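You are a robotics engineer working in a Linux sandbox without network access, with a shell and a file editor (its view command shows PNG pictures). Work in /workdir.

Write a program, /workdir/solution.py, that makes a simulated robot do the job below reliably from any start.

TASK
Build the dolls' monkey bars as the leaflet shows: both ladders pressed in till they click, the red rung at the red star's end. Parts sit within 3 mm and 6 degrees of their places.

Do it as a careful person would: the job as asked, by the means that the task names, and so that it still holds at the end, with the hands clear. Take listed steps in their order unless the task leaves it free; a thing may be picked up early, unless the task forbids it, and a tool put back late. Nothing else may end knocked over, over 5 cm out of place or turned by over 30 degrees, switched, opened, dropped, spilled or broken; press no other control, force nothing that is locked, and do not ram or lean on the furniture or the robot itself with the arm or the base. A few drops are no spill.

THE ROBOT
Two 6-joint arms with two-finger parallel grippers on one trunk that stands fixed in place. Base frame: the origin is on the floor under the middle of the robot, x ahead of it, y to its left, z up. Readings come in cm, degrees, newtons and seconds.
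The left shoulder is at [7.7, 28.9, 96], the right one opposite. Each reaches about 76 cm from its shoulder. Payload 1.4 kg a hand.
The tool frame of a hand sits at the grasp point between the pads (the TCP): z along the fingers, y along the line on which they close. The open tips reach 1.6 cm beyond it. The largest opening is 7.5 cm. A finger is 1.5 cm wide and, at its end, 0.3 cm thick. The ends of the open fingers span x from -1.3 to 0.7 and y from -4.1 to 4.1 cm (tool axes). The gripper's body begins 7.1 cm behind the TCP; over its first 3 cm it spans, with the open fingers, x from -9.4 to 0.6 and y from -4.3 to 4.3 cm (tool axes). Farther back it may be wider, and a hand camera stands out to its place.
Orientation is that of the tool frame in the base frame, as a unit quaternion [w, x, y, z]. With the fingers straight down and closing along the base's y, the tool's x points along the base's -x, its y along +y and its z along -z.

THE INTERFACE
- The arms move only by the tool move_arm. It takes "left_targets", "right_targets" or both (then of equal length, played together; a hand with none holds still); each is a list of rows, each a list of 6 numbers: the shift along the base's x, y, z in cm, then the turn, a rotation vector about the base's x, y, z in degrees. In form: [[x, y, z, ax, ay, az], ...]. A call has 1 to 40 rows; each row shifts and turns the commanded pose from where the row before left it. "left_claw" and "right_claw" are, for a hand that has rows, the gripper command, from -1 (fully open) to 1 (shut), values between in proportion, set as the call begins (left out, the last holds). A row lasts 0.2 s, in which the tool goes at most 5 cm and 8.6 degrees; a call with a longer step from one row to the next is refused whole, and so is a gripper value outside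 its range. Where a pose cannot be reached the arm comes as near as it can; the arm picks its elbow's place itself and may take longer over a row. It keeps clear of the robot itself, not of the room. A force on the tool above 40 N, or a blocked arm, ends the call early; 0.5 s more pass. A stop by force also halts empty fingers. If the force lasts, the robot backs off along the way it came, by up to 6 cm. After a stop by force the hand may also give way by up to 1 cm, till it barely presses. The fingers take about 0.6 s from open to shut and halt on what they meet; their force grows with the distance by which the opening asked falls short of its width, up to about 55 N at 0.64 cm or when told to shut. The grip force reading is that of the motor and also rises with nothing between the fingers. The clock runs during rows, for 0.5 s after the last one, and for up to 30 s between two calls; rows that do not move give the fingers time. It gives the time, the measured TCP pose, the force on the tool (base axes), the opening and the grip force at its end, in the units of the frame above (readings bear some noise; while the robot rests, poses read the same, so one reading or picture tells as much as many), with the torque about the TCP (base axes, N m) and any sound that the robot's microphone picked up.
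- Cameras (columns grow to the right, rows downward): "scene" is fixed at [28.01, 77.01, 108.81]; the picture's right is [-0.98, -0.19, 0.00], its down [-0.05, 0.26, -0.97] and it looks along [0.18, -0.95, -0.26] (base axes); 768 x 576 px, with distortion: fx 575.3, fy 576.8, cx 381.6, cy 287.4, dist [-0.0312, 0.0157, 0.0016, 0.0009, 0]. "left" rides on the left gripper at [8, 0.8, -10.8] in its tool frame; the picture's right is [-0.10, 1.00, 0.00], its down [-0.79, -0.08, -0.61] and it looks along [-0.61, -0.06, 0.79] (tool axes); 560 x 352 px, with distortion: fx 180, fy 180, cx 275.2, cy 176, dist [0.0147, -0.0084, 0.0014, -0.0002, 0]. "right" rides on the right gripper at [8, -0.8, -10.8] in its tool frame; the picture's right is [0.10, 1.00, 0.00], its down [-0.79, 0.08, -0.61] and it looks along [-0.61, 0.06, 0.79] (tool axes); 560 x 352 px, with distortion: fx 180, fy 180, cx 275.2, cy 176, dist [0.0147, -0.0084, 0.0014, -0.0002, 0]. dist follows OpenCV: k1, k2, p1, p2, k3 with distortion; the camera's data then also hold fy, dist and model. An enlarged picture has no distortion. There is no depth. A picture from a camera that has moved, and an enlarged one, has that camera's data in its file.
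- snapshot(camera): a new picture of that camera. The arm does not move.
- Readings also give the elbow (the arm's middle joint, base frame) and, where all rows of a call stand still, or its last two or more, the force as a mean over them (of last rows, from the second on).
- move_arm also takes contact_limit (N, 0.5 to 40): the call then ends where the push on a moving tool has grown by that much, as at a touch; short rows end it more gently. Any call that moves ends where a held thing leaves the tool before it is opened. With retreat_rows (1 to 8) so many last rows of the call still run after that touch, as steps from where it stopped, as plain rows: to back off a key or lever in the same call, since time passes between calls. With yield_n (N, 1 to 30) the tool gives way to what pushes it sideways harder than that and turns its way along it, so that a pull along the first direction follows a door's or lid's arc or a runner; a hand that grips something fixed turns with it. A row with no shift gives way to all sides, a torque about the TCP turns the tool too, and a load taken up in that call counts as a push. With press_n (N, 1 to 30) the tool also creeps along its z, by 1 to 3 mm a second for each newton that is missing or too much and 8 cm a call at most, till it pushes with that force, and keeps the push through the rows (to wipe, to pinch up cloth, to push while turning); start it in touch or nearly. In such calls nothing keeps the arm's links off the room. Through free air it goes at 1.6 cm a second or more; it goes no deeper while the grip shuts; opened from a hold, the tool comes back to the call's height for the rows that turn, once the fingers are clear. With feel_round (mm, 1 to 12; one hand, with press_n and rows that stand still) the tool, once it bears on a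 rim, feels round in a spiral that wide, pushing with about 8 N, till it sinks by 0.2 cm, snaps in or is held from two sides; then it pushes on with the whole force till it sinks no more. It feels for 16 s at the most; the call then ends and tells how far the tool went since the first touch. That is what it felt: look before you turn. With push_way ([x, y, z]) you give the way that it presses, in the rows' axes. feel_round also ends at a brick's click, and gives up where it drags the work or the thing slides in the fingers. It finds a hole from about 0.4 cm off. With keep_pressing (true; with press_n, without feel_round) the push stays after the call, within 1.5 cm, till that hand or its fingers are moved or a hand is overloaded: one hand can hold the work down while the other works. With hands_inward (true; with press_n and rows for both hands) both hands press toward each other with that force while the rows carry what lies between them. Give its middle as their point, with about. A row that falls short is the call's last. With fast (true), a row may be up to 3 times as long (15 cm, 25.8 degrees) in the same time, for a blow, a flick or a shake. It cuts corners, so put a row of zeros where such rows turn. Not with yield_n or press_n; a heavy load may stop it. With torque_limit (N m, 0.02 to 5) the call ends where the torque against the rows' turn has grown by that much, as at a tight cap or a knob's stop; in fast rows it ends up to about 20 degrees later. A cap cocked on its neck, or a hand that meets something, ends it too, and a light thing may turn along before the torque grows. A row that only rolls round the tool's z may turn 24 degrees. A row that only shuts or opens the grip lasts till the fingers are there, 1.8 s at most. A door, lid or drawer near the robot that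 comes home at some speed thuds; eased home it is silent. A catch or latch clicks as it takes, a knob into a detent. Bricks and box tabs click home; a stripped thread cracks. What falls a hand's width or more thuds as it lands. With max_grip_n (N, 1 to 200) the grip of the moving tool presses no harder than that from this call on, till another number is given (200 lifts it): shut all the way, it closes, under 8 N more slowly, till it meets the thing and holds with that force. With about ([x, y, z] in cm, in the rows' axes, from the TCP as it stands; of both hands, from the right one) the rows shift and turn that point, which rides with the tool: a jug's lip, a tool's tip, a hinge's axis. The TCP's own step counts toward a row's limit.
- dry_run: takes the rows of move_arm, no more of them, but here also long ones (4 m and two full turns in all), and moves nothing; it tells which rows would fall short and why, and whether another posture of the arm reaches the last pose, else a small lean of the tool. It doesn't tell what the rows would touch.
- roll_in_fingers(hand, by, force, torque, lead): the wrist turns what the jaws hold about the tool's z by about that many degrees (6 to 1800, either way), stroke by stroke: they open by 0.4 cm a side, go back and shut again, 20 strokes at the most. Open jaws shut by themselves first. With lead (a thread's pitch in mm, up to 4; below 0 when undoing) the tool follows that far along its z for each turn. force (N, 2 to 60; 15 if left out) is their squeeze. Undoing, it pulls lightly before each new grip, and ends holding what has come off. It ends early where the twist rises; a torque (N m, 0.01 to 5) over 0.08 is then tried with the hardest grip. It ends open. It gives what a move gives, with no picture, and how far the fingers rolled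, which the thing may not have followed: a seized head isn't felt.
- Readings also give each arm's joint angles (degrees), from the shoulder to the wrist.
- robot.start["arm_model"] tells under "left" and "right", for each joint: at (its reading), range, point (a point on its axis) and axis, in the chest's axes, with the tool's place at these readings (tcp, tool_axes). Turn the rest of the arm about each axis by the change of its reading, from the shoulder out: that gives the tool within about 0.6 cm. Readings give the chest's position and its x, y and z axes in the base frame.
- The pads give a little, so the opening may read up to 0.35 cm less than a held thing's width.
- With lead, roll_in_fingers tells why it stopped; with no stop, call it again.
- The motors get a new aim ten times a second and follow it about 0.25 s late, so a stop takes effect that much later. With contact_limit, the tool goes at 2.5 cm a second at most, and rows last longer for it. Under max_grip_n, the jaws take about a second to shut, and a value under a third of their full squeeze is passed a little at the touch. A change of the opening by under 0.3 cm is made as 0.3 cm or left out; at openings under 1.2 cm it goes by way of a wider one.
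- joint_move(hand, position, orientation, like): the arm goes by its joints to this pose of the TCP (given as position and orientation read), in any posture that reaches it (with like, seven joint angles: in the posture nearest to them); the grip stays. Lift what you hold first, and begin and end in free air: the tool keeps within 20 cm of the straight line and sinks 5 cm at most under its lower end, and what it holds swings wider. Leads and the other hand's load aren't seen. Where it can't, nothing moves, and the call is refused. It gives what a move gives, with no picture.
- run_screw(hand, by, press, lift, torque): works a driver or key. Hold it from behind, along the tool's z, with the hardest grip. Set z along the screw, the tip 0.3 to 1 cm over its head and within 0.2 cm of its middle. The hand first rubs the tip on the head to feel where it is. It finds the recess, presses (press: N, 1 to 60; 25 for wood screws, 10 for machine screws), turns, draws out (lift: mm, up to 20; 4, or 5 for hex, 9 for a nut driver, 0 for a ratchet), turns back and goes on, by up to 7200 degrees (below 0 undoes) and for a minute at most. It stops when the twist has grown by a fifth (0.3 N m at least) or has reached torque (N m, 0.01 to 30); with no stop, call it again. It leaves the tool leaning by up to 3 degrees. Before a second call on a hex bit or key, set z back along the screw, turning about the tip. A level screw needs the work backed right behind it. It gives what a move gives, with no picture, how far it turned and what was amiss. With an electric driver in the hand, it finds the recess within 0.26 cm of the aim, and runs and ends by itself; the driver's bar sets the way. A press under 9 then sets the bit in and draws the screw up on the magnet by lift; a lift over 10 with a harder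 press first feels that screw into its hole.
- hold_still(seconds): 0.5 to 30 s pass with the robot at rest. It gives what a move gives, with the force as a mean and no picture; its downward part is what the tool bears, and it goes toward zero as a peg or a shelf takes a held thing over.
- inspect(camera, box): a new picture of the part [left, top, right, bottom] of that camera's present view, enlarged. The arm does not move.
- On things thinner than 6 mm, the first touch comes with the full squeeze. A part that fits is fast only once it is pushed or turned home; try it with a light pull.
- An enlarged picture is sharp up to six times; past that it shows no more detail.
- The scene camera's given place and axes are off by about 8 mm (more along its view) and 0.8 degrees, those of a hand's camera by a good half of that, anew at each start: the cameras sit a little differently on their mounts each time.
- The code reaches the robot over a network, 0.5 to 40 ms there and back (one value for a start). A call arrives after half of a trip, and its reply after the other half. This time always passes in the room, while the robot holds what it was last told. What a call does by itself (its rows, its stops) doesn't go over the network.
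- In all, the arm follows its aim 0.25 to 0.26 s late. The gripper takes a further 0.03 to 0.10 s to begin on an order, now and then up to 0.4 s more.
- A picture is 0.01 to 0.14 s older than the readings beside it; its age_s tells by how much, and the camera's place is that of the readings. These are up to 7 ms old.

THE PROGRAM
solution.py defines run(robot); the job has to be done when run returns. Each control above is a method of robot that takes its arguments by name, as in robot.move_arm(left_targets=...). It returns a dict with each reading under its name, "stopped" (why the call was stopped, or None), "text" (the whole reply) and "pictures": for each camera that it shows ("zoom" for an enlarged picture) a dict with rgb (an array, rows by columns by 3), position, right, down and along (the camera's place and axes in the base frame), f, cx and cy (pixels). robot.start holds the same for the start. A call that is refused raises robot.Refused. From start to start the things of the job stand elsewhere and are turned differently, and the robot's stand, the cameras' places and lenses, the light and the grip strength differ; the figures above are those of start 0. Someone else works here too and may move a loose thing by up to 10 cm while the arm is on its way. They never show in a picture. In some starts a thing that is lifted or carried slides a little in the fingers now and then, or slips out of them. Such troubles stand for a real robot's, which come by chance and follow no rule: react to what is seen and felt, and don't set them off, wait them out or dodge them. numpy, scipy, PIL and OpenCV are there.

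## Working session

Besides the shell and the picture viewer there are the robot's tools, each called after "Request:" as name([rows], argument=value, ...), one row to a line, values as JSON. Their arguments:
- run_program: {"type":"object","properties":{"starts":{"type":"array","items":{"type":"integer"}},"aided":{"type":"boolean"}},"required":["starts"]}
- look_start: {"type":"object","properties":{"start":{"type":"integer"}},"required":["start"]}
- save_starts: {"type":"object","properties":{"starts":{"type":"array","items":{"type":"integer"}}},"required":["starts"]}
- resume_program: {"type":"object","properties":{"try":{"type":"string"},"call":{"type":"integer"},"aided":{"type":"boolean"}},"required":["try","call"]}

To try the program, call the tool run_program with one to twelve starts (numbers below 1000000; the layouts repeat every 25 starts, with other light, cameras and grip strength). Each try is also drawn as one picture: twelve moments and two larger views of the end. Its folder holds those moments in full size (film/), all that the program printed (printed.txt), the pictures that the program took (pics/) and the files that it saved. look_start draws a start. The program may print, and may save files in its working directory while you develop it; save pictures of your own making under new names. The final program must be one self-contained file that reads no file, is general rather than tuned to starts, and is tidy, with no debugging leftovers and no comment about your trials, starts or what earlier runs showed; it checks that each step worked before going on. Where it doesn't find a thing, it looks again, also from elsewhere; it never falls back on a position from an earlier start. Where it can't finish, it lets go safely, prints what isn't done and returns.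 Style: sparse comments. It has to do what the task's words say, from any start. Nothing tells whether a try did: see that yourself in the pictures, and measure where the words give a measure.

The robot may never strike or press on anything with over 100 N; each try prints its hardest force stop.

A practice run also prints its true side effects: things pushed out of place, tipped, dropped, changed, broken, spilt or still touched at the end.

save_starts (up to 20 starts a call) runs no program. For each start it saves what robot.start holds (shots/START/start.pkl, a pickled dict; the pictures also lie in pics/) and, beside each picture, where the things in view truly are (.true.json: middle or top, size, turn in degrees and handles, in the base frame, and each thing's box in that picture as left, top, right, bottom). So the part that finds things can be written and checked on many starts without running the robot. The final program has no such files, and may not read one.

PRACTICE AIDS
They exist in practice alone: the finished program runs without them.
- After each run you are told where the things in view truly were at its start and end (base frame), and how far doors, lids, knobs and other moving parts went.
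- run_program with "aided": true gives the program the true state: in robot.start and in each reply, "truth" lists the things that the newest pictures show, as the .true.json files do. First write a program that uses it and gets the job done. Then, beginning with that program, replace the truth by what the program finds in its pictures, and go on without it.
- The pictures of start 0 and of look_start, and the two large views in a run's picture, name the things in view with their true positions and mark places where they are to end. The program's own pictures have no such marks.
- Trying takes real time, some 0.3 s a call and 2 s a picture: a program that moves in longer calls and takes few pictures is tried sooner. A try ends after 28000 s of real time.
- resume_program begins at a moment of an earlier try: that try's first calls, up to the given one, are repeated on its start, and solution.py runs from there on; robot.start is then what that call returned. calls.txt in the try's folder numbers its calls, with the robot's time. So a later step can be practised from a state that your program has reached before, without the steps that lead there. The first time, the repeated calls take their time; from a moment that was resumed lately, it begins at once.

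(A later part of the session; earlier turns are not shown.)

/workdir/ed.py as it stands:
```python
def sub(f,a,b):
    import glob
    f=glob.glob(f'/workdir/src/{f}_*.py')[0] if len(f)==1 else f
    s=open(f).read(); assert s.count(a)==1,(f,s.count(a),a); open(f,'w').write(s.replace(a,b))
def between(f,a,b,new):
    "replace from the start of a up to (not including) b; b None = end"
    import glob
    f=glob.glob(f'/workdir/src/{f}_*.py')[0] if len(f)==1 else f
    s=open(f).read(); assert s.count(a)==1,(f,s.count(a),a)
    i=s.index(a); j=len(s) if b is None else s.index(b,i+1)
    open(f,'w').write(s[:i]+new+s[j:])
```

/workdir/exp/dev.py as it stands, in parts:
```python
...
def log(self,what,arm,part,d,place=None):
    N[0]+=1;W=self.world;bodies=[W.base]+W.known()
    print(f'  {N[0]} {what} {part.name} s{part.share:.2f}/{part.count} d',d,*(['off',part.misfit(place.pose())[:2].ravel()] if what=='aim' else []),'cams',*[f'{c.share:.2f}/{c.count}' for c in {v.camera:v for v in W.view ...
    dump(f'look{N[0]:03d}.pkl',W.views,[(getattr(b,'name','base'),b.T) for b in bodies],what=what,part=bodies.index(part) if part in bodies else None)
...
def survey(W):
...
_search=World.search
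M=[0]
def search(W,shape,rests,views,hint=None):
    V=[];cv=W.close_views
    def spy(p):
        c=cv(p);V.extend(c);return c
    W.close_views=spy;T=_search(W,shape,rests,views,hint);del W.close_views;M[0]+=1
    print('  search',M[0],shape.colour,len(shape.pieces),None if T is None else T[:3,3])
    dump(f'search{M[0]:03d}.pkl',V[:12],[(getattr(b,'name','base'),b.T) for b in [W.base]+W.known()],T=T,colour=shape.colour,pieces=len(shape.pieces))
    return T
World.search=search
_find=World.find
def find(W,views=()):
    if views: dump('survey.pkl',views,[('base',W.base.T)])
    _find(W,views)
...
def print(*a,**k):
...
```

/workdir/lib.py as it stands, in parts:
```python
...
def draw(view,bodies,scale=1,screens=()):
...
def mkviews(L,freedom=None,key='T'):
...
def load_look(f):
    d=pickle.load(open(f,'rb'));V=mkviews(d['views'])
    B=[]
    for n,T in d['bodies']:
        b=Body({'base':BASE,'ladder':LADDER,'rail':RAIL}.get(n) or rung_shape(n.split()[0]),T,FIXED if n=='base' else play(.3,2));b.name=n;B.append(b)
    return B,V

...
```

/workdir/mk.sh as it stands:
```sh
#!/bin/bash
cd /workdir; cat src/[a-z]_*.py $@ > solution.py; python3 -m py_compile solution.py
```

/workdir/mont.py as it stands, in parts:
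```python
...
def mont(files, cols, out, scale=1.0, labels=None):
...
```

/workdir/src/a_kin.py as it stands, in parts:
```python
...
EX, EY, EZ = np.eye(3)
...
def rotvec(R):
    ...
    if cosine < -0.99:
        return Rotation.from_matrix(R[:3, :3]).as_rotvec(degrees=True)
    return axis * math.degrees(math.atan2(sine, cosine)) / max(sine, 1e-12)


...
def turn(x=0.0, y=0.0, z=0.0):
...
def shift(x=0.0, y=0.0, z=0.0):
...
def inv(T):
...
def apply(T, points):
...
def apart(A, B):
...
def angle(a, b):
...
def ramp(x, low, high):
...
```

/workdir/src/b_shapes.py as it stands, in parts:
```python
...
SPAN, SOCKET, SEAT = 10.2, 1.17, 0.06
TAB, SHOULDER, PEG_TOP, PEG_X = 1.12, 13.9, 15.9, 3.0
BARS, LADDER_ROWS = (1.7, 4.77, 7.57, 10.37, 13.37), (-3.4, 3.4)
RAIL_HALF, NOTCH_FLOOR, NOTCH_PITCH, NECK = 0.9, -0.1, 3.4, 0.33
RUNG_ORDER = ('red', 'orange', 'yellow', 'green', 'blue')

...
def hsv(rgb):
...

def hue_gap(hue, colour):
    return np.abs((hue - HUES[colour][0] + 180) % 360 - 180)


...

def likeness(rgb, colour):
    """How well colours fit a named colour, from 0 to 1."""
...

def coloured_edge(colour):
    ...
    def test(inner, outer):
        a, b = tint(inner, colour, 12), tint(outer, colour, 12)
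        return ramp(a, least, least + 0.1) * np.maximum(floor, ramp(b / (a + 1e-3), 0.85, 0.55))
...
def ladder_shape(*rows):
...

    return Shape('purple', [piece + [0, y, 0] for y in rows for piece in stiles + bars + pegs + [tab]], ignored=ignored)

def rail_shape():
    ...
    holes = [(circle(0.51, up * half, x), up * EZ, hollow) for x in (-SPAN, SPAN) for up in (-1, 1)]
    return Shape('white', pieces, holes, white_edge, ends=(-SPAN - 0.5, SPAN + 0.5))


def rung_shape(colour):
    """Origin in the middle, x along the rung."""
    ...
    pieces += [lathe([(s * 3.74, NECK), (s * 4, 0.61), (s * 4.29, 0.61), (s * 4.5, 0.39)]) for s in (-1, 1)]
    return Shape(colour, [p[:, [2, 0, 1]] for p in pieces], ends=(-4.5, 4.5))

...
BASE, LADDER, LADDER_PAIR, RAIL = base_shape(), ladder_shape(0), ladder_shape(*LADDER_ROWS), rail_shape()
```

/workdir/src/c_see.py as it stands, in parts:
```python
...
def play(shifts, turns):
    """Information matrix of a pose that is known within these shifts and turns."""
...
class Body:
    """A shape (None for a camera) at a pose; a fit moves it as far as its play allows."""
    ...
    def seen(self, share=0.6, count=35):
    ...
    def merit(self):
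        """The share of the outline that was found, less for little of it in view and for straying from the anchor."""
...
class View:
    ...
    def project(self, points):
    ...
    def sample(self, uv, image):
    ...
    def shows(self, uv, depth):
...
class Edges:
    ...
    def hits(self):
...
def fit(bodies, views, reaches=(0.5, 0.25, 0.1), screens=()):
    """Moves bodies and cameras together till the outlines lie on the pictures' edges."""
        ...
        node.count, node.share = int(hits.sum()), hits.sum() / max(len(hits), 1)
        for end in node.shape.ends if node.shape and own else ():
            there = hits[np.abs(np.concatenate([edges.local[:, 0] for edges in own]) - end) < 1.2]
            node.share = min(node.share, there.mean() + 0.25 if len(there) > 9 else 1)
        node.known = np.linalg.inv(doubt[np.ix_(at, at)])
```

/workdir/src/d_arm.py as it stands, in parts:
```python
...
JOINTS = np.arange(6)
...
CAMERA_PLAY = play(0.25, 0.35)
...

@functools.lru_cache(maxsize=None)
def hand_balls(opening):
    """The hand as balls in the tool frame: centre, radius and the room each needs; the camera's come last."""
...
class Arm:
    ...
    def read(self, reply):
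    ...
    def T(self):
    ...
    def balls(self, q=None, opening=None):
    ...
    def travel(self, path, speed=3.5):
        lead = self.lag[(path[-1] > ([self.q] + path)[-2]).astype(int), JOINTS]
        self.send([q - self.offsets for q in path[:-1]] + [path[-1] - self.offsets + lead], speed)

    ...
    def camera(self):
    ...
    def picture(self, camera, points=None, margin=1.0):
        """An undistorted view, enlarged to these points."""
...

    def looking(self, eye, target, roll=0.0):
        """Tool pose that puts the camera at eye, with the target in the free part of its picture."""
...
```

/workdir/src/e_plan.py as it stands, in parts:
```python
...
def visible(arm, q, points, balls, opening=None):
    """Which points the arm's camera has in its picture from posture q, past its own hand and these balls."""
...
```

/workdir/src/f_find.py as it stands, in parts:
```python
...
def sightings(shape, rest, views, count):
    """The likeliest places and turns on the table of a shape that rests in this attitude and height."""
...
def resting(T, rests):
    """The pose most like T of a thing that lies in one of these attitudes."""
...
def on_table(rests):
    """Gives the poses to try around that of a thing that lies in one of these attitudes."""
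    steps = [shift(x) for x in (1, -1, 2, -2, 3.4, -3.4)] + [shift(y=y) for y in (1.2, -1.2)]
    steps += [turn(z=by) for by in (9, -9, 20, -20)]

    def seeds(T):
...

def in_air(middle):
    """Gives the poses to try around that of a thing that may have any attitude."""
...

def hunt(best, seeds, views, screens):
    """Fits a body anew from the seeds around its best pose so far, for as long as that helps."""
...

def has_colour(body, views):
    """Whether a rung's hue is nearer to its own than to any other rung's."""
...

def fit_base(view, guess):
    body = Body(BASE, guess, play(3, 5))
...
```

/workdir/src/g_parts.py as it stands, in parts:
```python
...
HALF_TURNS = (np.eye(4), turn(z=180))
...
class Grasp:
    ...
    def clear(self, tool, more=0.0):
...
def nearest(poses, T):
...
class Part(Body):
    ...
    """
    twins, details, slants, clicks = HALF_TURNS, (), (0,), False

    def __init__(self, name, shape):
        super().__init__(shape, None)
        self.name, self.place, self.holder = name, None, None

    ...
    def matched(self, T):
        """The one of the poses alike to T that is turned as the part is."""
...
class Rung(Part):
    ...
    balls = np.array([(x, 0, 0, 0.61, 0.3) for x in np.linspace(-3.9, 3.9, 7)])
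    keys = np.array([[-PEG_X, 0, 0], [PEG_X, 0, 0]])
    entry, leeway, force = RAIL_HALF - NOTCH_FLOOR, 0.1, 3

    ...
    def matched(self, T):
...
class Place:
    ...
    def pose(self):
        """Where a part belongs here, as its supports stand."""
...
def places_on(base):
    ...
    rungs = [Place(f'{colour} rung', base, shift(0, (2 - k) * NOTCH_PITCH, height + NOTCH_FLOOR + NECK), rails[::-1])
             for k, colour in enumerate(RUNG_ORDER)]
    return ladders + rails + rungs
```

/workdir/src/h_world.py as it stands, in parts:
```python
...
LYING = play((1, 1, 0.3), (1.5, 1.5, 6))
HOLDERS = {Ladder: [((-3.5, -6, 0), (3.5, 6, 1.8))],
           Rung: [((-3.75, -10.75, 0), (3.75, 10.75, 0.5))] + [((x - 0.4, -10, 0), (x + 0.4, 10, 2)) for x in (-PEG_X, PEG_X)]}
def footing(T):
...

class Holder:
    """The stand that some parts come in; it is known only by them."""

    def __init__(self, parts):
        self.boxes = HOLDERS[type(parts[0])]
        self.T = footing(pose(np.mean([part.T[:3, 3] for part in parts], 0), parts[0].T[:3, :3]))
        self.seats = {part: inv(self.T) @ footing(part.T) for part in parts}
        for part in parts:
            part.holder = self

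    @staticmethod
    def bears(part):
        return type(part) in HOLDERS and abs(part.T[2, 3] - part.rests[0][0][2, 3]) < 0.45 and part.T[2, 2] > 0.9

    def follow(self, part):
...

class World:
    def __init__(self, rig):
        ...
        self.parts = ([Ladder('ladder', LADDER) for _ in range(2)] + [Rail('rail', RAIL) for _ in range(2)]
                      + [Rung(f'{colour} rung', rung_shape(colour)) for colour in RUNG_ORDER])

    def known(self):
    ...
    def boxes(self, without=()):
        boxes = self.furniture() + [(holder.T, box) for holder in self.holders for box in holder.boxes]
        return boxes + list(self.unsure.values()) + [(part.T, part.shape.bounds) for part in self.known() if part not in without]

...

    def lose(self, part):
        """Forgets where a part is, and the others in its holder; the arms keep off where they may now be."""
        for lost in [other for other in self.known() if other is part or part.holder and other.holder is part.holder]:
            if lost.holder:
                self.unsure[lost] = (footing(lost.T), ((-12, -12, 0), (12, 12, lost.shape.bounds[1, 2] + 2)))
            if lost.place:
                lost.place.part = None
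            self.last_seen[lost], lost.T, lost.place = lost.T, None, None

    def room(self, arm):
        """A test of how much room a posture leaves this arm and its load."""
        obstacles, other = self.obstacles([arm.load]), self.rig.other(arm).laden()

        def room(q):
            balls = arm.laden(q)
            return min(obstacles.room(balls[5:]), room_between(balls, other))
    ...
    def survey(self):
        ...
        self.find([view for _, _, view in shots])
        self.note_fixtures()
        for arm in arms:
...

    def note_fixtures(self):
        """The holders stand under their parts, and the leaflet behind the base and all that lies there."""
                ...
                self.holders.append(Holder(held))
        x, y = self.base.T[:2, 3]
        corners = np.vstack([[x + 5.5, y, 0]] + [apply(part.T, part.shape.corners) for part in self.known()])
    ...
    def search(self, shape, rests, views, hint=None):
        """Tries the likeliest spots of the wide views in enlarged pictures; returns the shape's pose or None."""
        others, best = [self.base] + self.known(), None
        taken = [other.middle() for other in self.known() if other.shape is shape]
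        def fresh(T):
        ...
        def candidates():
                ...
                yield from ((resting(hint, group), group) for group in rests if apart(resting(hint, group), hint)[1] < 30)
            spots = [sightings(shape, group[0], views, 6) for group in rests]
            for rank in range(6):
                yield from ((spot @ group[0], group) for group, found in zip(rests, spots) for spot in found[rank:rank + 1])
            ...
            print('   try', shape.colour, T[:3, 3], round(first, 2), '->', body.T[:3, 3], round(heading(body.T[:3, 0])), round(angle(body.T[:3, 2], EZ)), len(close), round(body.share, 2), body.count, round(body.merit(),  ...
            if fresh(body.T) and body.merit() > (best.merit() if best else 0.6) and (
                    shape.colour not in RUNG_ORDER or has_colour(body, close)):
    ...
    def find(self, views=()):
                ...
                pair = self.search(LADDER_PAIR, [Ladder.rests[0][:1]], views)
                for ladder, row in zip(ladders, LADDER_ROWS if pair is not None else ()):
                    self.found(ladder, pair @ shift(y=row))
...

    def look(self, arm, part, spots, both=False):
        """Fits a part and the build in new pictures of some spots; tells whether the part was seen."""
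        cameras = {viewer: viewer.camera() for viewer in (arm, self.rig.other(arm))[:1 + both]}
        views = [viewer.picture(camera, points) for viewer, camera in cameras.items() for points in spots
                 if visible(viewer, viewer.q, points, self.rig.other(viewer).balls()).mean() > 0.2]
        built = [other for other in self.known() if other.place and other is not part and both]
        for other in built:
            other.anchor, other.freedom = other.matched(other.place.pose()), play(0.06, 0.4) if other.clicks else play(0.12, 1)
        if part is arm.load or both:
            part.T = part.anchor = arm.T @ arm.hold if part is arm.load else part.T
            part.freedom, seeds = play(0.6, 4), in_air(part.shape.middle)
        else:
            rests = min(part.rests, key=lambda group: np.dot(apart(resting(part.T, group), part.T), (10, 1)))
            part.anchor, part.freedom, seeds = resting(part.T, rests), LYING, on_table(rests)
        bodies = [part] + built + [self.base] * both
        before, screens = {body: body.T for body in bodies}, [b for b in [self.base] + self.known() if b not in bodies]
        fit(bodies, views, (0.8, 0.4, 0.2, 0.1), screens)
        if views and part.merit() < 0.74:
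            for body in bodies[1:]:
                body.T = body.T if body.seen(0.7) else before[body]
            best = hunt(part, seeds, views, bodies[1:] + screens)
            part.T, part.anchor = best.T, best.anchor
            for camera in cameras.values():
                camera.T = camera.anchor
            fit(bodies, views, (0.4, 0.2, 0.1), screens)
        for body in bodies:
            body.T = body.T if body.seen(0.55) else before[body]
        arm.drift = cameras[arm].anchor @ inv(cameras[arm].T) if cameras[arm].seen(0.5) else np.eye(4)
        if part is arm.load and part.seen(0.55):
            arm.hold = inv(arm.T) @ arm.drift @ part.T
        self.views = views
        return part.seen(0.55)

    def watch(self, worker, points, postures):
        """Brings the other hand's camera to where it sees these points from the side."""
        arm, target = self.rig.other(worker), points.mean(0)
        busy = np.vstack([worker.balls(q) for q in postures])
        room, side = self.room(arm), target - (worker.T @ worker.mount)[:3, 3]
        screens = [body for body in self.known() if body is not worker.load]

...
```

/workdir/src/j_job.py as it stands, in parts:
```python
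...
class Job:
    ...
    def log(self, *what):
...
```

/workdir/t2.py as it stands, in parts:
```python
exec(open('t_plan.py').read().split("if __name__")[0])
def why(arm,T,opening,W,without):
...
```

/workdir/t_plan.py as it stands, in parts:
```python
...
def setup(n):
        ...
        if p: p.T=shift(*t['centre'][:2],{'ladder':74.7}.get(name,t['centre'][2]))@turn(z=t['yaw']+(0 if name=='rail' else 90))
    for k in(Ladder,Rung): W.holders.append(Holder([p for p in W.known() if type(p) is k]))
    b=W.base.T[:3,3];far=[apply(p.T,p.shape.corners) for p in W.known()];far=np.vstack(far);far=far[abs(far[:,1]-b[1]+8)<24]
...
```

```bash
cd /workdir && cat > ctx.sh <<'E'
#!/bin/bash
# context of setbacks in a run
grep -nE -B${2:-5} -A${3:-1} '^[a-z].*: ' runs/$1/log.txt | cut -c1-${4:-170}
E
chmod +x ctx.sh; echo S4; grep -E "try|search|base" runs/019_start4/log.txt | cut -c1-150 | head -40; ./ctx.sh 019_start4 3; echo S12; ./ctx.sh 019_start12 5 8; echo S16; ./ctx.sh 019_start16 6 3 | head -70
```

```text
S4
   try purple [74.4 25.1 74.7] 0.3 -> [73.47 25.22 74.87] 11 0 2 0.37 347 0.34
   try purple [75.3 21.2 74.7] 0.06 -> [75.71 20.7  74.84] 108 1 2 0.07 61 0.06
   try purple [73.2 20.6 74.7] 0.05 -> [73.01 20.56 74.71] 112 0 2 0.06 54 0.05
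   try purple [72.6 29.9 74.7] 0.05 -> [72.69 30.02 74.77] 111 0 2 0.07 60 0.05
   try purple [69.  20.3 74.7] 0.07 -> [69.16 19.73 74.68] 85 0 2 0.09 72 0.07
   try purple [81.9 22.4 74.7] 0.01 -> [81.93 22.31 74.71] 90 0 1 0.02 9 0.01
  search 1 purple 20 None
   try purple [75.6 22.4 74.7] 0.38 -> [73.33 21.7  74.67] 20 0 2 0.72 280 0.7
   try purple [72.28 33.17 74.6 ] 0.1 -> [71.98 33.13 74.64] 19 90 2 0.11 66 0.1
   try purple [73.8 29.  74.7] 0.3 -> [71.56 28.26 74.61] 19 0 2 0.76 322 0.74
  search 2 purple 10 [71.56 28.26 74.61]
   try purple [75.6 22.4 74.7] 0.37 -> [73.33 21.7  74.67] 20 0 2 0.71 275 0.68
   try purple [72.28 33.17 74.6 ] 0.07 -> [72.27 33.19 74.6 ] 19 90 2 0.08 41 0.07
   try purple [73.8 29.  74.7] 0.44 -> [71.99 28.59 74.58] 17 1 2 0.96 136 0.88
   try purple [75.83 33.48 74.6 ] 0.01 -> [75.81 33.7  74.62] 30 90 2 0.02 11 0.01
   try purple [68.1 20.3 74.7] 0.24 -> [67.71 21.27 74.76] 15 0 2 0.39 163 0.36
   try purple [73.47 22.58 74.6 ] 0.01 -> [73.39 22.55 74.55] 81 90 2 0.02 8 0.01
   try purple [63.9 27.2 74.7] 0.24 -> [69.09 27.19 74.71] 6 0 2 0.4 165 0.37
   try purple [73.95 29.9  74.6 ] 0.01 -> [74.01 29.97 74.64] 90 90 2 0.03 8 0.01
   try purple [59.7 27.2 74.7] 0.1 -> [59.66 27.04 74.67] 2 0 2 0.12 60 0.1
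   try purple [72.59 30.44 74.6 ] 0.0 -> [72.52 30.41 74.59] 115 90 2 0.01 5 0.0
   try purple [ 71.7 -13.9  74.7] 0.04 -> [ 71.69 -13.64  74.69] 2 1 2 0.06 24 0.04
   try purple [76.48 21.83 74.6 ] 0.02 -> [76.38 21.4  74.56] 159 90 2 0.04 14 0.02
  search 3 purple 10 [73.33 21.7  74.67]
   try white [44.7 18.5 74.9] 0.95 -> [44.77 19.09 74.86] 119 0 2 0.97 633 0.95
  search 4 white 9 [44.77 19.09 74.86]
   try white [47.1 14.3 74.9] 0.31 -> [47.07 15.   74.93] 119 90 2 0.47 276 0.44
   try white [ 35.1 -13.   74.9] 0.31 -> [ 35.1  -12.03  74.92] 137 1 1 0.97 215 0.92
  search 5 white 9 [ 35.1  -12.03  74.92]
   try red [ 53.1 -35.2  75.6] 0.86 -> [ 52.86 -34.72  75.75] 155 0 2 0.91 197 0.86
  search 6 red 4 [ 52.86 -34.72  75.75]
   try orange [ 58.5 -23.5  75.6] 0.73 -> [ 58.25 -22.9   75.67] 156 0 2 0.84 152 0.78
  search 7 orange 4 [ 58.25 -22.9   75.67]
   try yellow [ 51.3 -39.4  75.6] 0.88 -> [ 50.73 -38.59  75.84] 155 1 2 0.93 210 0.88
  search 8 yellow 4 [ 50.73 -38.59  75.84]
   try green [ 56.7 -27.4  75.6] 0.82 -> [ 56.32 -26.87  75.73] 156 0 2 0.9 172 0.84
  search 9 green 4 [ 56.32 -26.87  75.73]
   try blue [ 54.6 -31.   75.6] 0.83 -> [ 54.58 -30.86  75.72] 156 0 2 0.88 181 0.83
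  search 10 blue 4 [ 54.58 -30.86  75.72]
  base [57.42 -0.63 75.2 ] -0.7 [-0.93  0.58  0.02 -2.31 -1.21  1.4 ] [-0.58  0.26  0.27 -0.36  0.36 -0.23]
41-== t115 c133 ladder left cost 0.0 [-0.8   0.    7.67] lean 70 w 1.2 spin 0 from [71.57 28.28 82.56] 
42-  1 sight ladder s0.87/238 d [-0.35 -0.11  0.21  0.34 -0.52  0.1 ] cams 0.87/238
43-  2 sight ladder s0.82/135 d [ 3.04  1.01 -0.11 -0.43  0.43  0.96] cams 0.82/135
44:ladder: the ladder is no longer where it was
45-   try purple [74.1 25.1 74.7] 0.23 -> [72.19 25.   74.69] 19 0 2 0.67 506 0.66
S12
86-  25 aim rail s0.79/1336 d [-0.06  0.01  0.1   0.73 -0.58  0.32] off [ 0.06  0.03  0.06  0.37  0.02 -0.09] cams 0.89/1221 0.89/1224
87-  26 check rail s0.94/715 d [0.04 0.04 0.02 0.03 0.04 0.   0.05 0.04 0.01] cams 0.93/565 0.94/561
88-== t262 c262 rail left cost 0.3 [1.7  0.64 1.57] lean 40 w 2.6 spin 0 from [37.19 15.95 74.97] 
89-  27 sight rail s0.96/408 d [ 0.13  0.15 -0.07  0.57 -0.32  0.21] cams 0.96/408
90-  28 sight rail s0.31/137 d [0. 0. 0. 0. 0. 0.] cams 0.35/137
91:rail: the rail is no longer where it was
92-   try white [37.32 16.1  74.9 ] 0.14 -> [36.96 16.66 74.73] 50 0 2 0.16 100 0.14
93-   try white [32.7 12.8 74.9] 0.92 -> [32.43 12.68 75.  ] 49 1 1 0.97 213 0.92
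94-  search 11 white 9 [32.43 12.68 75.  ]
95-== t274 c274 rail right cost 0.3 [-1.7  -0.64  1.57] lean 39 w 2.6 spin 0 from [32.43 12.68 75.  ] 
96-  29 sight rail s0.96/405 d [ 0.26  0.3  -0.01  1.2   0.64 -0.06] cams 0.96/405
97-  30 sight rail s0.96/403 d [ 0.04 -0.03 -0.03 -0.14 -0.19 -0.13] cams 0.96/403
98-   closed 2.51 [-0.06 -0.03  0.01 -0.02  0.34  0.14]
99-  31 lifted rail s0.95/376 d [ 0.01  0.08  0.01 -0.04 -0.79 -0.07] cams 0.95/376
--
186-  82 aim blue rung s0.78/191 d [-0.01 -0.    0.02  0.05 -0.18 -0.06] off [-0.2   0.22  1.13 -0.2   0.19  1.18] cams 0.95/748 0.85/512
187-   settle 1.0350381133091036
188-   down 0.5 [ 0.03  0.06  0.86  0.31 -0.37  0.14] [5.2 2.9 0.8]
189-   down 0.0 [-0.04  0.05  0.1  -0.02 -0.15  0.15] [-2.4 -2.2 -0.7]
190-  83 aim blue rung s0.41/67 d [0. 0. 0. 0. 0. 0.] off [0.08 0.06 0.4  0.08 0.06 0.37] cams 0.93/723 0.15/87
191:blue rung: the held blue rung was not seen
192-== t542 c557 blue rung right cost 0.0 [ 0.56 -0.07  1.06] lean 36 w 1.2 spin 0 from [55.83 -8.81 92.01] 
193-  84 aim blue rung s0.86/187 d [-0.08 -0.01  0.12  0.08 -0.33  0.14] off [ 0.21 -0.17  4.14  0.21 -0.2   4.02] cams 0.95/819 0.91/512
194-  85 aim blue rung s0.87/201 d [-0.    0.01  0.01 -0.72  0.01  0.34] off [0.08 0.11 2.27 0.08 0.07 2.27] cams 0.95/776 0.90/582
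195-   settle 0.5073812313332994
196-  86 aim blue rung s0.89/219 d [-0.    0.01  0.02  0.11 -0.02 -0.11] off [-0.01  0.03  1.28 -0.01  0.03  1.29] cams 0.94/722 0.90/557
197-   settle 0.334259456130132
198-   down 0.5 [-0.08 -0.11  0.3  -0.26  0.33 -0.05] [4.5 2.9 0.9]
199-   down 0.0 [ 0.11 -0.02  0.13  0.04 -0.3   0.  ] [3.9 3.4 0.5]
S16
117-   closed 2.48 [ 0.02 -0.02  0.04 -0.16  0.6  -0.42]
118-  3 lifted rail s0.83/313 d [-0.24 -0.    0.12  1.21 -0.44  0.98] cams 0.83/313
119-  4 set down rail s0.95/392 d [] cams 0.95/392
120-== t188 c304 ladder left cost 0.6 [ 0.8  -0.   10.47] lean 70 w 1.2 spin 0 from [54.17 24.5  82.57] 
121-  5 sight ladder s0.92/249 d [ 0.02  0.22  0.08  0.22 -0.04 -0.78] cams 0.92/249
122-  6 sight ladder s0.80/146 d [ 2.36 -1.56 -0.02  0.17  0.35  1.68] cams 0.80/146
123:ladder: the ladder is no longer where it was
124-   try purple [52.5 21.8 74.7] 0.81 -> [52.36 21.66 74.62] 151 0 2 0.82 649 0.81
125-  search 14 purple 20 [52.36 21.66 74.62]
126-== t202 c315 ladder left cost 0.6 [ 0.8  -0.   10.47] lean 70 w 1.2 spin 0 from [54.02 24.62 82.57] 
--
265-  82 sight blue rung s0.84/149 d [-0.05 -0.19  0.12  0.01  0.44  0.26] cams 0.84/149
266-  83 sight blue rung s0.76/113 d [-0.03 -0.02  0.02  0.01 -0.18 -0.03] cams 0.76/113
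267-  84 sight blue rung s0.69/98 d [-0.04  0.03 -0.03 -0.02 -0.11  0.  ] cams 0.69/98
268-   closed 1.1 [ 0.08  0.01 -0.02  0.31 -0.43  0.07]
269-  85 lifted blue rung s0.90/78 d [-0.08 -0.02  0.02  0.01 -0.41 -0.19] cams 0.90/78
270-  86 aim blue rung s0.76/142 d [ -0.09  -0.1    0.16 -35.71  -0.49  34.04] off [ 0.06 -0.07  3.01  0.06 -0.25  3.  ] cams 0.92/718 0.86/490
271:blue rung: a straight move is out of reach
272:blue rung: no way was found to bring it there
273:blue rung: no way was found to bring it there
274:blue rung: no way was found to bring it there
275:blue rung: no way was found to bring it there
276:blue rung: no way was found to bring it there
277:blue rung: no way was found to bring it there
278-== t680 c779 blue rung right cost 1.4 [-0.62  0.43  0.78] lean 42 w 1.2 spin 24 from [61.67 -7.88 97.5 ] 
279-  87 aim blue rung s0.80/154 d [-0.09 -0.03  0.15 -1.26 -0.07  1.93] off [ 0.02 -0.26  2.79  0.02 -0.33  2.7 ] cams 0.91/708 0.88/508
280-  88 aim blue rung s0.81/158 d [-0.    0.03 -0.01 -1.96 -0.1   1.26] off [-0.1   0.    2.27 -0.11  0.03  2.33] cams 0.92/686 0.87/563
```

```bash
cd /workdir && cat >> lib.py <<'E'
def show(specs,cols=3,out='v/a.png',scale=1):
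    ims,L=[],[]
    for run,name,which in specs:
        f=f'/workdir/runs/{run}/'+(f'look{name:03d}' if isinstance(name,int) else name)+'.pkl'
        B,V=load_look(f);d=pickle.load(open(f,'rb'))
        if d.get('T') is not None: B=B+[Body(LADDER_PAIR if d['pieces']==20 else {'purple':LADDER,'white':RAIL}.get(d['colour']) or rung_shape(d['colour']),d['T'])]
        for k,v in enumerate(V):
            if which is None or k in which: ims.append(draw(v,B,scale));L.append(f'{run[-7:]} {name}.{k}')
    mont(ims,cols,out,labels=L)
E
python3 -c "
exec(open('lib.py').read())
show([('019_start4',1,None),('019_start4',2,None),('019_start16',6,None),('019_start4','search011',(0,1)),('019_start12',83,None),('019_start16',86,None)],3)
"; grep -E "try|search|base" runs/019_start16/log.txt | cut -c1-110 | awk '/search/{print; n=0; next} {if(n++<3)print}' | head -60
```

```text
   try purple [52.5 21.8 74.7] 0.82 -> [52.52 21.53 74.62] 151 0 2 0.83 678 0.82
  search 1 purple 20 [52.52 21.53 74.62]
   try white [45.   3.8 74.9] 0.94 -> [45.2   4.17 74.99] 26 1 2 0.96 544 0.94
  search 2 white 9 [45.2   4.17 74.99]
   try white [49.2  5.9 74.9] 0.23 -> [45.14  4.28 74.9 ] 27 0 2 1.0 177 0.95
   try white [69.6 -8.2 74.9] 0.86 -> [68.84 -7.84 74.94] 87 1 1 0.92 144 0.86
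  search 3 white 9 [68.84 -7.84 74.94]
   try red [ 51.6 -24.1  75.6] 0.86 -> [ 51.6  -23.98  75.68] 4 0 2 0.91 220 0.86
  search 4 red 4 [ 51.6  -23.98  75.68]
   try orange [ 50.7 -11.2  75.6] 0.87 -> [ 50.83 -10.99  75.64] 4 0 2 0.91 219 0.87
  search 5 orange 4 [ 50.83 -10.99  75.64]
   try yellow [ 51.9 -28.9  75.6] 0.64 -> [ 51.86 -28.42  75.68] 4 0 2 0.69 169 0.65
   try yellow [58.5  47.6  74.61] 0.15 -> [58.7  47.57 74.63] 128 0 2 0.18 53 0.15
   try yellow [ 51.9  -28.6   75.81] 0.7 -> [ 51.79 -28.36  75.83] 4 0 2 0.74 179 0.7
  search 6 yellow 4 None
   try green [ 51.  -15.7  75.6] 0.81 -> [ 51.06 -15.38  75.65] 4 0 2 0.85 206 0.81
  search 7 green 4 [ 51.06 -15.38  75.65]
   try blue [ 51.6 -19.9  75.6] 0.82 -> [ 51.36 -19.79  75.66] 3 0 2 0.88 217 0.83
  search 8 blue 4 [ 51.36 -19.79  75.66]
   try yellow [ 51.9 -28.9  75.6] 0.59 -> [ 51.91 -28.58  75.72] 4 0 1 0.67 84 0.59
   try yellow [58.5  47.9  74.61] 0.09 -> [58.35 48.1  74.61] 54 0 1 0.14 15 0.09
   try yellow [ 51.9  -28.6   75.81] 0.58 -> [ 51.83 -28.54  75.89] 4 0 1 0.66 81 0.58
  search 9 yellow 4 None
   try yellow [ 51.9 -28.9  75.6] 0.68 -> [ 51.54 -28.55  75.6 ] 4 0 2 0.74 156 0.69
   try yellow [58.5  47.9  74.61] 0.08 -> [58.58 47.78 74.65] 55 0 2 0.12 22 0.08
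   try yellow [ 51.9  -28.6   75.81] 0.67 -> [ 51.47 -28.51  75.74] 3 0 2 0.72 151 0.67
  search 10 yellow 4 None
   try yellow [ 51.9 -28.9  75.6] 0.86 -> [ 52.14 -28.14  75.65] 2 1 1 0.91 178 0.86
   try yellow [58.5  47.6  74.61] 0.06 -> [58.89 47.35 74.59] 55 0 1 0.25 3 0.06
   try yellow [ 51.9  -28.6   75.81] 0.86 -> [ 52.16 -28.16  75.79] 2 1 1 0.91 177 0.86
  search 11 yellow 4 None
  base [62.13 -0.98 75.2 ] -1.0 [-0.26  0.88  0.37 -2.46  2.05  2.36] [-1.22  0.53  0.4   0.53 -1.04  1.1 ]
   try yellow [57.  46.1 75.6] 0.11 -> [57.22 46.32 75.6 ] 37 0 2 0.15 29 0.11
   try yellow [57.3  46.7  74.61] 0.12 -> [57.57 46.92 74.63] 25 0 2 0.16 31 0.12
  search 12 yellow 4 None
   try yellow [ 51.9 -28.6  75.6] 0.57 -> [ 52.   -28.55  75.69] 4 0 1 0.66 80 0.58
   try yellow [ 52.5  -28.9   74.61] 0.47 -> [ 52.62 -28.58  74.67] 4 0 1 0.54 66 0.47
   try yellow [ 51.6  -28.6   75.81] 0.61 -> [ 51.73 -28.56  75.89] 4 0 1 0.68 83 0.61
  search 13 yellow 4 [ 51.73 -28.56  75.89]
   try purple [52.5 21.8 74.7] 0.81 -> [52.36 21.66 74.62] 151 0 2 0.82 649 0.81
  search 14 purple 20 [52.36 21.66 74.62]
```

View /workdir/v/a.png

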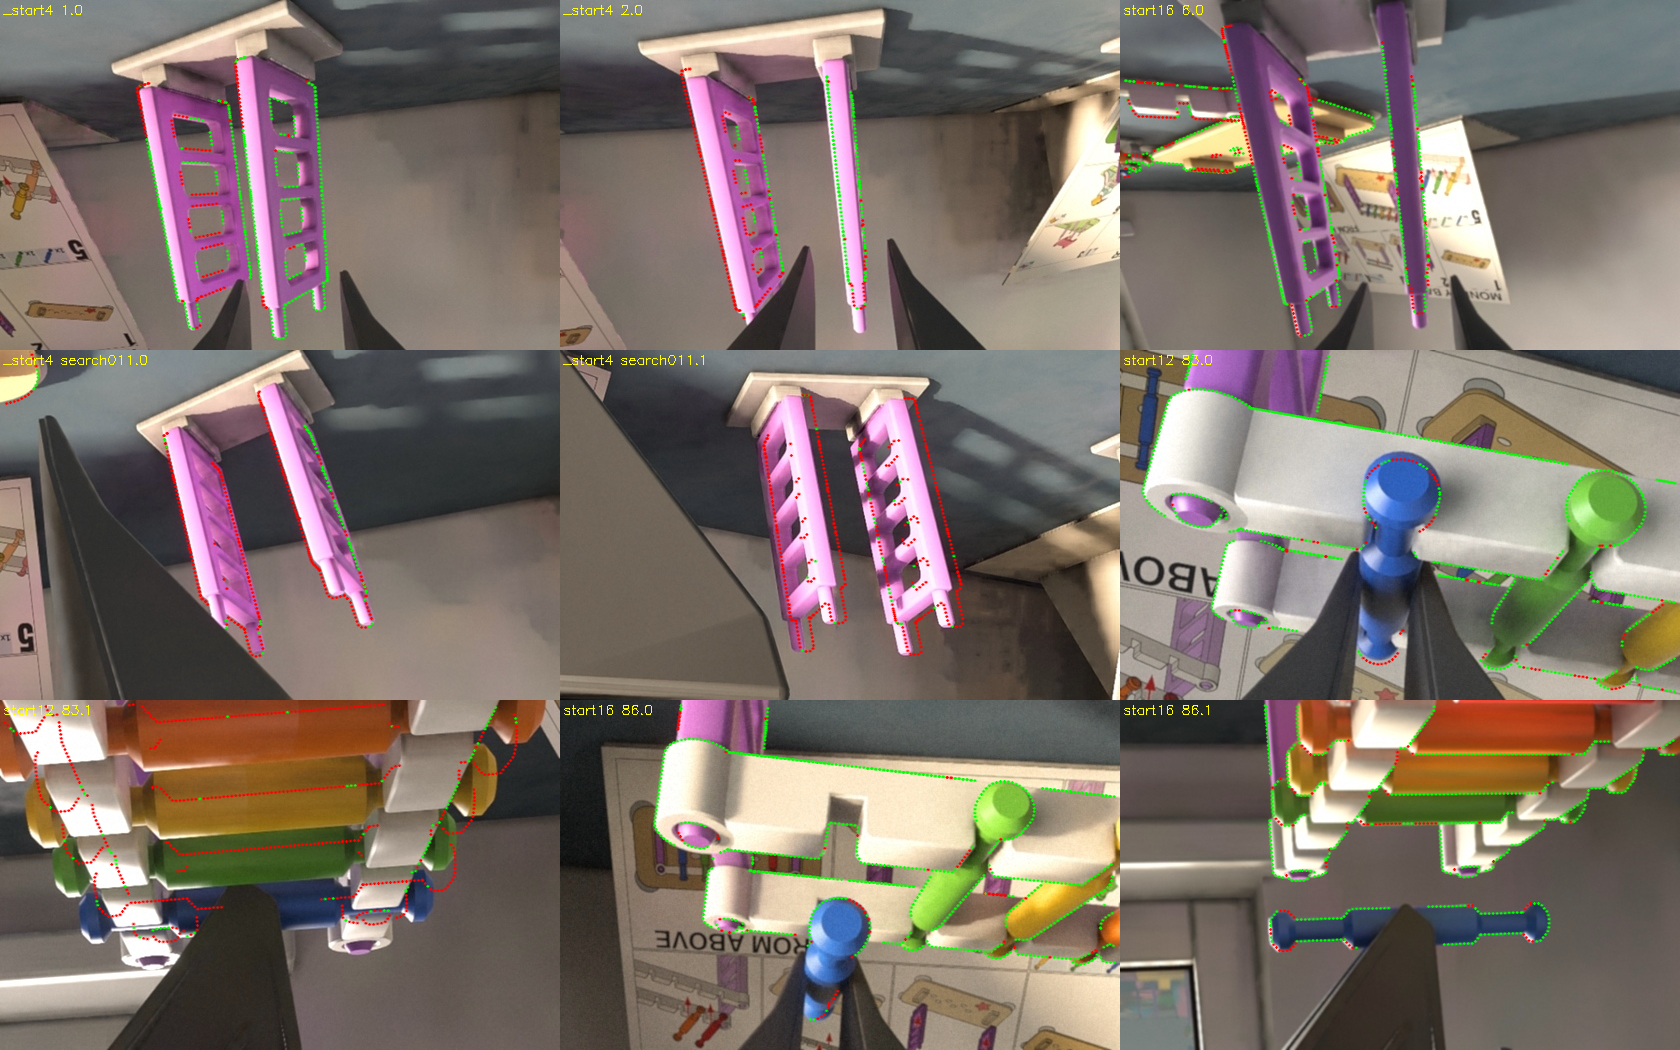

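```bash
cd /workdir && python3 - <<'E'
exec(open('/workdir/ed.py').read())
between('b',"RUNG_ORDER = (","def hsv",'''RUNG_HUES = {'red': 0, 'orange': 23, 'yellow': 43, 'green': 97, 'blue': 222}

# Hue, its spread and the least saturation. Red, orange and yellow are all warm, and are told apart by comparison.
HUES = {'purple': (297, 32, 0.22), 'tan': (38, 20, 0.2), 'warm': (24, 38, 0.48), 'green': (100, 32, 0.4),
        'blue': (220, 18, 0.53)}


''')
between('b','def hue_gap','def likeness','''def hue_gap(a, b):
    return (a - b + 180) % 360 - 180


def tint(rgb, colour, slack=0):
    """The saturation of colours (0..1, any leading shape) as far as their hue is the named one."""
    (hue, sat, val), (centre, width, _) = hsv(rgb), HUES[colour]
    return ramp(np.abs(hue_gap(hue, centre)) - slack, width * 1.3, width * 0.8) * sat * ramp(val, 0.06, 0.14)


''')
sub('b',"a, b = tint(inner, colour, 12), tint(outer, colour, 12)","a, b = tint(inner, colour, 10), tint(outer, colour, 10)")
sub('b',"for y in rows for piece in stiles + bars + pegs + [tab]], ignored=ignored)","for y in rows for piece in stiles + bars + pegs + [tab]], ignored=ignored,\n                 ends=[(2, TAB), (2, PEG_TOP - 0.7)])")
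sub('b',"ends=(-SPAN - 0.5, SPAN + 0.5))","ends=[(0, -SPAN - 0.5), (0, SPAN + 0.5)])")
sub('b',"ends=(-4.5, 4.5))","ends=[(0, -4.5), (0, 4.5)])")
sub('b',"def rung_shape(colour):","@functools.lru_cache(maxsize=None)\ndef rung_shape(colour):")
sub('c','''        for end in node.shape.ends if node.shape and own else ():
            there = hits[np.abs(np.concatenate([edges.local[:, 0] for edges in own]) - end) < 1.2]
''','''        for axis, end in node.shape.ends if node.shape and own else ():
            there = hits[np.abs(np.concatenate([edges.local[:, axis] for edges in own]) - end) < 1.2]
''')
sub('f','''    steps += [turn(z=by) for by in (9, -9, 20, -20)]
''','''    steps += [turn(z=by) for by in (9, -9, 20, -20)] + [shift(x) @ turn(z=by) for x in (-1.6, 1.6) for by in (-9, 9)]
''')
between('f','def in_air','def hunt','''def in_air(middle, turns):
    """Gives the poses to try around that of a thing that may have shifted, or turned about these axes."""
    steps = [pose(by * axis) for axis in np.eye(3) for by in (-1.3, 1.3)] + [shift(3.4), shift(-3.4)]
    steps += [turn(*(by * axis)) for by in (-10, 10, -24, 24) for axis in turns]
    return lambda T: [T @ pose(middle) @ step @ pose(-middle) for step in steps]


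def try_place(shape, T, freedom, views, screens):
    """A trial fit, which leaves the cameras of the views as they are."""
    body, views = Body(shape, T, freedom), [copy.copy(view) for view in views]
    cameras = {view.camera: Body(None, view.camera.T, CAMERA_PLAY) for view in views}
    for view in views:
        view.camera = cameras[view.camera]
    fit([body], views, (1.2, 0.7, 0.4, 0.1), screens)
    return body


''')
between('f','def has_colour','def fit_base','''def hue_of(T, views):
    """The hue of the rung at this pose, mostly from where it is neither pale nor overexposed."""
    points = apply(T, np.vstack([np.outer(np.linspace(-1.8, 1.8, 15), EX) + 0.3 * aside for aside in (EY, -EY, EZ, -EZ)]))
    rgb = np.vstack([view.sample(view.project(points)[0], view.rgb)[view.shows(*view.project(points))] for view in views])
    hue, sat, val = hsv(rgb)
    return np.angle(np.sum(sat ** 4 * (1.02 - val) * np.exp(1j * np.radians(hue))), deg=True)


''')
sub('g',"twins, details, slants, clicks = HALF_TURNS, (), (0,), False","twins, turns, details, slants, clicks = HALF_TURNS, np.eye(3), (), (0,), False")
sub('g',"self.name, self.place, self.holder = name, None, None","self.name, self.place, self.holder, self.hue = name, None, None, None")
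sub('g',"    keys = np.array([[-PEG_X, 0, 0], [PEG_X, 0, 0]])\n","    keys, turns = np.array([[-PEG_X, 0, 0], [PEG_X, 0, 0]]), (EY, EZ)\n")
sub('g',"enumerate(RUNG_ORDER)","enumerate(RUNG_HUES)")
sub('h',"[Rung(f'{colour} rung', rung_shape(colour)) for colour in RUNG_ORDER])","[Rung(f'{colour} rung', rung_shape(colour if colour in HUES else 'warm')) for colour in RUNG_HUES])")
sub('h',"returns the shape's pose or None","returns the shape's pose and those, or None")
sub('h',"others, best = [self.base] + self.known(), None","others, best, proof = [self.base] + self.known(), None, None")
between('h',"            if fresh(body.T) and body.merit() >","    def find",'''            if fresh(body.T) and body.merit() > (best.merit() if best else 0.6):
                best, proof = body, close
            if best and best.merit() > 0.72:
                break
        return best and (best.T, proof)

''')
between('h',"                for ladder, row in zip","    def look",'''                for ladder, row in zip(ladders, LADDER_ROWS if pair else ()):
                    self.found(ladder, pair[0] @ shift(y=row), pair[1])
            for part in self.parts:
                sighted = part.T is None and self.search(part.shape, part.rests, views, self.last_seen.get(part))
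                if sighted:
                    self.found(part, *sighted)
            if len(self.known()) == len(self.parts):
                break
        self.unsure.clear()
        self.name_rungs()

    def found(self, part, T, views):
        part.T, part.hue = T, hue_of(T, views) if isinstance(part, Rung) else None
        self.unsure.pop(part, None)
        part.holder = next((holder for holder in self.holders if holder.takes(part)), None)

    def name_rungs(self):
        """Shares the names out among the warm rungs that are not built in, as their hues fit best."""
        rungs = [part for part in self.parts if part.shape.colour == 'warm' and not part.place]

        def misfit(names):
            return sum(hue_gap(rung.hue, RUNG_HUES[name.split()[0]]) ** 2 for rung, name in zip(rungs, names) if rung.T is not None)

        for rung, name in zip(rungs, min(itertools.permutations(rung.name for rung in rungs), key=misfit)):
            rung.name = name

''')
between('h',"class Holder","class World",'''class Holder:
    """The stand that parts of one kind come in; it is known only by them."""

    def __init__(self, kind):
        self.kind, self.parts, self.seats = kind, [], []

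    def bears(self, part):
        return type(part) is self.kind and abs(part.T[2, 3] - part.rests[0][0][2, 3]) < 0.45 and part.T[2, 2] > 0.9

    def boxes(self):
        return [(T, box) for T in self.seats for box in HOLDERS[self.kind]]


''')
E
grep -n "holder" src/*.py | cut -c1-170
```

```text
src/b_shapes.py:138:        """The windows' round corners, and the tab where a holder may hide it."""
src/g_parts.py:47:        self.name, self.place, self.holder, self.hue = name, None, None, None
src/h_world.py:35:        self.holders, self.places, self.unsure, self.last_seen = [], [], {}, {}
src/h_world.py:61:        boxes = self.furniture() + [(holder.T, box) for holder in self.holders for box in holder.boxes]
src/h_world.py:68:        """Forgets where a part is, and the others in its holder; the arms keep off where they may now be."""
src/h_world.py:69:        for lost in [other for other in self.known() if other is part or part.holder and other.holder is part.holder]:
src/h_world.py:70:            if lost.holder:
src/h_world.py:154:        """The holders stand under their parts, and the leaflet behind the base and all that lies there."""
src/h_world.py:158:                self.holders.append(Holder(held))
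src/h_world.py:223:        part.holder = next((holder for holder in self.holders if holder.takes(part)), None)
src/j_job.py:112:        part.holder = None
src/j_job.py:232:                    arm.load.T, arm.load.holder = arm.T @ arm.hold, None
```

```bash
cd /workdir && python3 - <<'E'
exec(open('/workdir/ed.py').read())
between('h',"class Holder","class World",'''class Holder:
    """The stand that the parts of one kind come in; it is known only by them. Seats are places along its y."""

    def __init__(self, kind):
        self.kind, self.T, self.seats = kind, None, {}

    def follow(self, parts):
        held = [part for part in parts if type(part) is self.kind and not part.place and part.T[2, 2] > 0.9
                and abs(part.T[2, 3] - part.rests[0][0][2, 3]) < 0.45]
        if held and (self.T is None or len(held) == len(self.seats)):
            middle = footing(pose(np.mean([part.T[:3, 3] for part in held], 0), held[0].T[:3, :3]))
            self.T = middle if self.T is None else (
                nearest([middle @ half for half in HALF_TURNS], self.T) @ shift(y=-np.mean(list(self.seats.values()))))
        self.seats = {part: apply(inv(self.T), part.T[:3, 3])[1] for part in held}

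    def boxes(self):
        return [(self.T, box) for box in HOLDERS[self.kind] if self.T is not None]


''')
sub('h',"self.holders, self.places, self.unsure, self.last_seen = [], [], {}, {}","self.holders, self.places, self.unsure, self.last_seen = [Holder(kind) for kind in HOLDERS], [], [], {}")
sub('h',"[(holder.T, box) for holder in self.holders for box in holder.boxes]","[box for holder in self.holders for box in holder.boxes()]")
sub('h',"boxes + list(self.unsure.values()) + [","boxes + self.unsure + [")
between('h',"    def lose","    def room",'''    def lose(self, part):
        """Forgets where a part is, and the others in its holder; the arms keep off where they may now be."""
        mates = next((holder.seats for holder in self.holders if part in holder.seats), ())
        for lost in [other for other in self.known() if other is part or other in mates]:
            if mates:
                self.unsure.append((footing(lost.T), ((-12, -12, 0), (12, 12, lost.shape.bounds[1, 2] + 2))))
            if lost.place:
                lost.place.part = None
            self.last_seen[lost], lost.T, lost.place = lost.T, None, None

    def lifted(self, part):
        for holder in self.holders:
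            holder.seats.pop(part, None)

''')
between('h',"    def note_fixtures","        x, y = self.base.T[:2, 3]",'''    def note_leaflet(self):
        """The leaflet stands behind the base and all that lies there."""
''')
sub('h',"self.note_fixtures()","self.note_leaflet()")
sub('h','''        self.unsure.pop(part, None)
        part.holder = next((holder for holder in self.holders if holder.takes(part)), None)
''','')
sub('h','''        self.name_rungs()
''','''        self.name_rungs()
        for holder in self.holders:
            holder.follow(self.known())
''')
sub('g',"self.name, self.place, self.holder, self.hue = name, None, None, None","self.name, self.place, self.hue = name, None, None")
sub('j',"        part.holder = None\n","        world.lifted(part)\n")
sub('j',"arm.load.T, arm.load.holder = arm.T @ arm.hold, None\n","arm.load.T = arm.T @ arm.hold\n                    self.world.lifted(arm.load)\n")
between('h',"    def look(","    def watch",'''    def look(self, arm, part, spots, both=False):
        """Fits a part and the build in new pictures of some spots; tells whether the part was seen."""
        cameras = {viewer: viewer.camera() for viewer in (arm, self.rig.other(arm))[:1 + both]}
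        views = [viewer.picture(camera, points) for viewer, camera in cameras.items() for points in spots
                 if visible(viewer, viewer.q, points, self.rig.other(viewer).balls()).mean() > 0.2]
        built = [other for other in self.known() if other.place and other is not part and both]
        for other in built:
            other.anchor, other.freedom = other.matched(other.place.pose()), play(0.06, 0.4) if other.clicks else play(0.12, 1)
        if part is arm.load or both:
            part.T = part.anchor = arm.T @ arm.hold if part is arm.load else part.T
            part.freedom, seeds = play(0.6, 4), in_air(part.shape.middle, part.turns)
        else:
            rests = min(part.rests, key=lambda group: np.dot(apart(resting(part.T, group), part.T), (10, 1)))
            part.anchor, part.freedom, seeds = resting(part.T, rests), LYING, on_table(rests)
        bodies = [part] + built + [self.base] * both
        screens = [body for body in [self.base] + self.known() if body not in bodies]
        before = {node: node.T for node in (*bodies, *cameras.values())}
        for viewer, camera in cameras.items():
            camera.T = inv(viewer.drift) @ camera.T if both else camera.T
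        fit(bodies, views, (0.8, 0.4, 0.2, 0.1), screens)
        if any(camera.count and camera.share < 0.5 for camera in cameras.values()) and both:
            for node, T in before.items():
                node.T = T
            fit(bodies, views, (1.6, 1.0, 0.6, 0.3, 0.1), screens)
        if views and part.merit() < 0.74:
            best = hunt(part, seeds, views, bodies[1:] + screens)
            if best.merit() > part.merit() + 0.05 + 0.04 * apart(best.T, part.T)[0]:
                part.T, part.anchor = best.T, best.anchor
                fit(bodies, views, (0.4, 0.2, 0.1), screens)
        for body in bodies:
            body.T = body.T if body.seen(0.55) else before[body]
        for viewer, camera in cameras.items():
            viewer.drift = camera.anchor @ inv(camera.T) if camera.seen(0.5) else np.eye(4)
        if part is arm.load and part.seen(0.55):
            arm.hold = inv(arm.T) @ arm.drift @ part.T
        self.views = views
        return part.seen(0.55)

''')
sub('d',"""        lead = self.lag[(path[-1] > ([self.q] + path)[-2]).astype(int), JOINTS]
""","""        lead, self.drift = self.lag[(path[-1] > ([self.q] + path)[-2]).astype(int), JOINTS], np.eye(4)
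""")
sub('exp/dev.py',"T=_search(W,shape,rests,views,hint);del W.close_views;M[0]+=1","R=_search(W,shape,rests,views,hint);del W.close_views;M[0]+=1;T=R and R[0]")
sub('exp/dev.py',"None if T is None else T[:3,3])","None if T is None else T[:3,3],*(['hue',round(hue_of(*R))] if R and len(shape.pieces)==4 else []))")
sub('exp/dev.py',"    return T\n","    return R\n")
sub('exp/dev.py',"f'{c.share:.2f}/{c.count}'","f'{c.share:.2f}/{c.count}/{apart(c.T,c.anchor)[0]:.1f}'")
sub('lib.py',"or rung_shape(n.split()[0])","or rung_shape(n.split()[0] if n.split()[0] in HUES else 'warm')")
sub('t_plan.py',"    for k in(Ladder,Rung): W.holders.append(Holder([p for p in W.known() if type(p) is k]))","    for h in W.holders: h.follow(W.known())")
E
./mk.sh exp/dev.py; python3 t_plan.py 0; python3 - <<'E'
exec(open('/workdir/lib.py').read())
for run in ('019_start4','019_start12','019_start16','019_start19'):
    for f in sorted(glob.glob(f'/workdir/runs/{run}/search*.pkl')):
        d=pickle.load(open(f,'rb'))
        if d['pieces']==4 and d['colour'] in('red','orange','yellow') and d['T'] is not None:
            V=mkviews(d['views'],key='anchor')[:2];b=try_place(rung_shape('warm'),d['T'],LYING,V,[])
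            print(run,d['colour'],round(hue_of(b.T,V)),round(b.share,2))
    d=pickle.load(open(f'/workdir/runs/{run}/survey.pkl','rb'));V=mkviews(d['views'],key='anchor')
    print([T[:2,3] for T in sightings(rung_shape('warm'),Rung.rests[0][0],V,6)])
E
```

```text
0 0 l0.0 l70z8|l0.2 l62z8|r0.2 l48|l1.2 l36|r2.2 l51|r1.0 l47|r0.6 l42|r0.3 l42|r0.2 l36
019_start4 red 3 0.9
019_start4 orange 24 0.79
019_start4 yellow 40 0.92
[array([ 53.1, -35.2]), array([ 51. , -39.1]), array([57.6, -8.8]), array([ 59.4, -24.1]), array([ 56.1, -22.3]), array([54.3,  5.6])]
019_start12 red 2 0.83
019_start12 orange 25 0.9
019_start12 yellow 40 0.82
[array([ 54.3, -25.6]), array([ 52.5, -38.5]), array([ 51.9, -43. ]), array([53.4,  4.7]), array([50.7, 45.5]), array([ 54.6, -11.5])]
019_start16 red 2 0.91
019_start16 orange 24 0.88
019_start16 yellow 35 0.66
[array([ 50.7, -11.2]), array([ 51.6, -24.1]), array([ 51.9, -28.6]), array([81.9, -1.6]), array([59.7,  5.3]), array([59.4,  7.7])]
019_start19 red 3 0.89
019_start19 orange 24 0.92
019_start19 yellow 41 0.87
[array([ 54.3, -29.8]), array([ 54.9, -43. ]), array([ 54.9, -47.2]), array([50.4, 37.4]), array([53.4, -4.9]), array([53.4, -3.1])]
```

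```bash
cd /workdir && python3 - <<'E'
exec(open('/workdir/ed.py').read())
sub('b',"'yellow': 43,","'yellow': 41,")
sub('h',"""sightings(shape, group[0], views, 6) for group in rests]
            for rank in range(6):""","""sightings(shape, group[0], views, 8) for group in rests]
            for rank in range(8):""")
exec(open('/workdir/lib.py').read())
ims=[]
for run,k in (('019_start16',6),('019_start4',7),('019_start12',6)):
    d=pickle.load(open(f'/workdir/runs/{run}/search{k:03d}.pkl','rb'))
    V=mkviews(d['views'],key='anchor')[:2];T=d['T'] if d['T'] is not None else shift(51.86,-28.42,75.68)@turn(z=4)
    b=Body(rung_shape('warm'),T,LYING);fit([b],V,(1.2,.7,.4,.1));print(b.share)
    ims+=[draw(v,[b]) for v in V]
mont(ims,3,'v/a.png')
E
./mk.sh exp/dev.py
```

```text
0.6775510204081633
0.7888888888888889
0.8347457627118644
```

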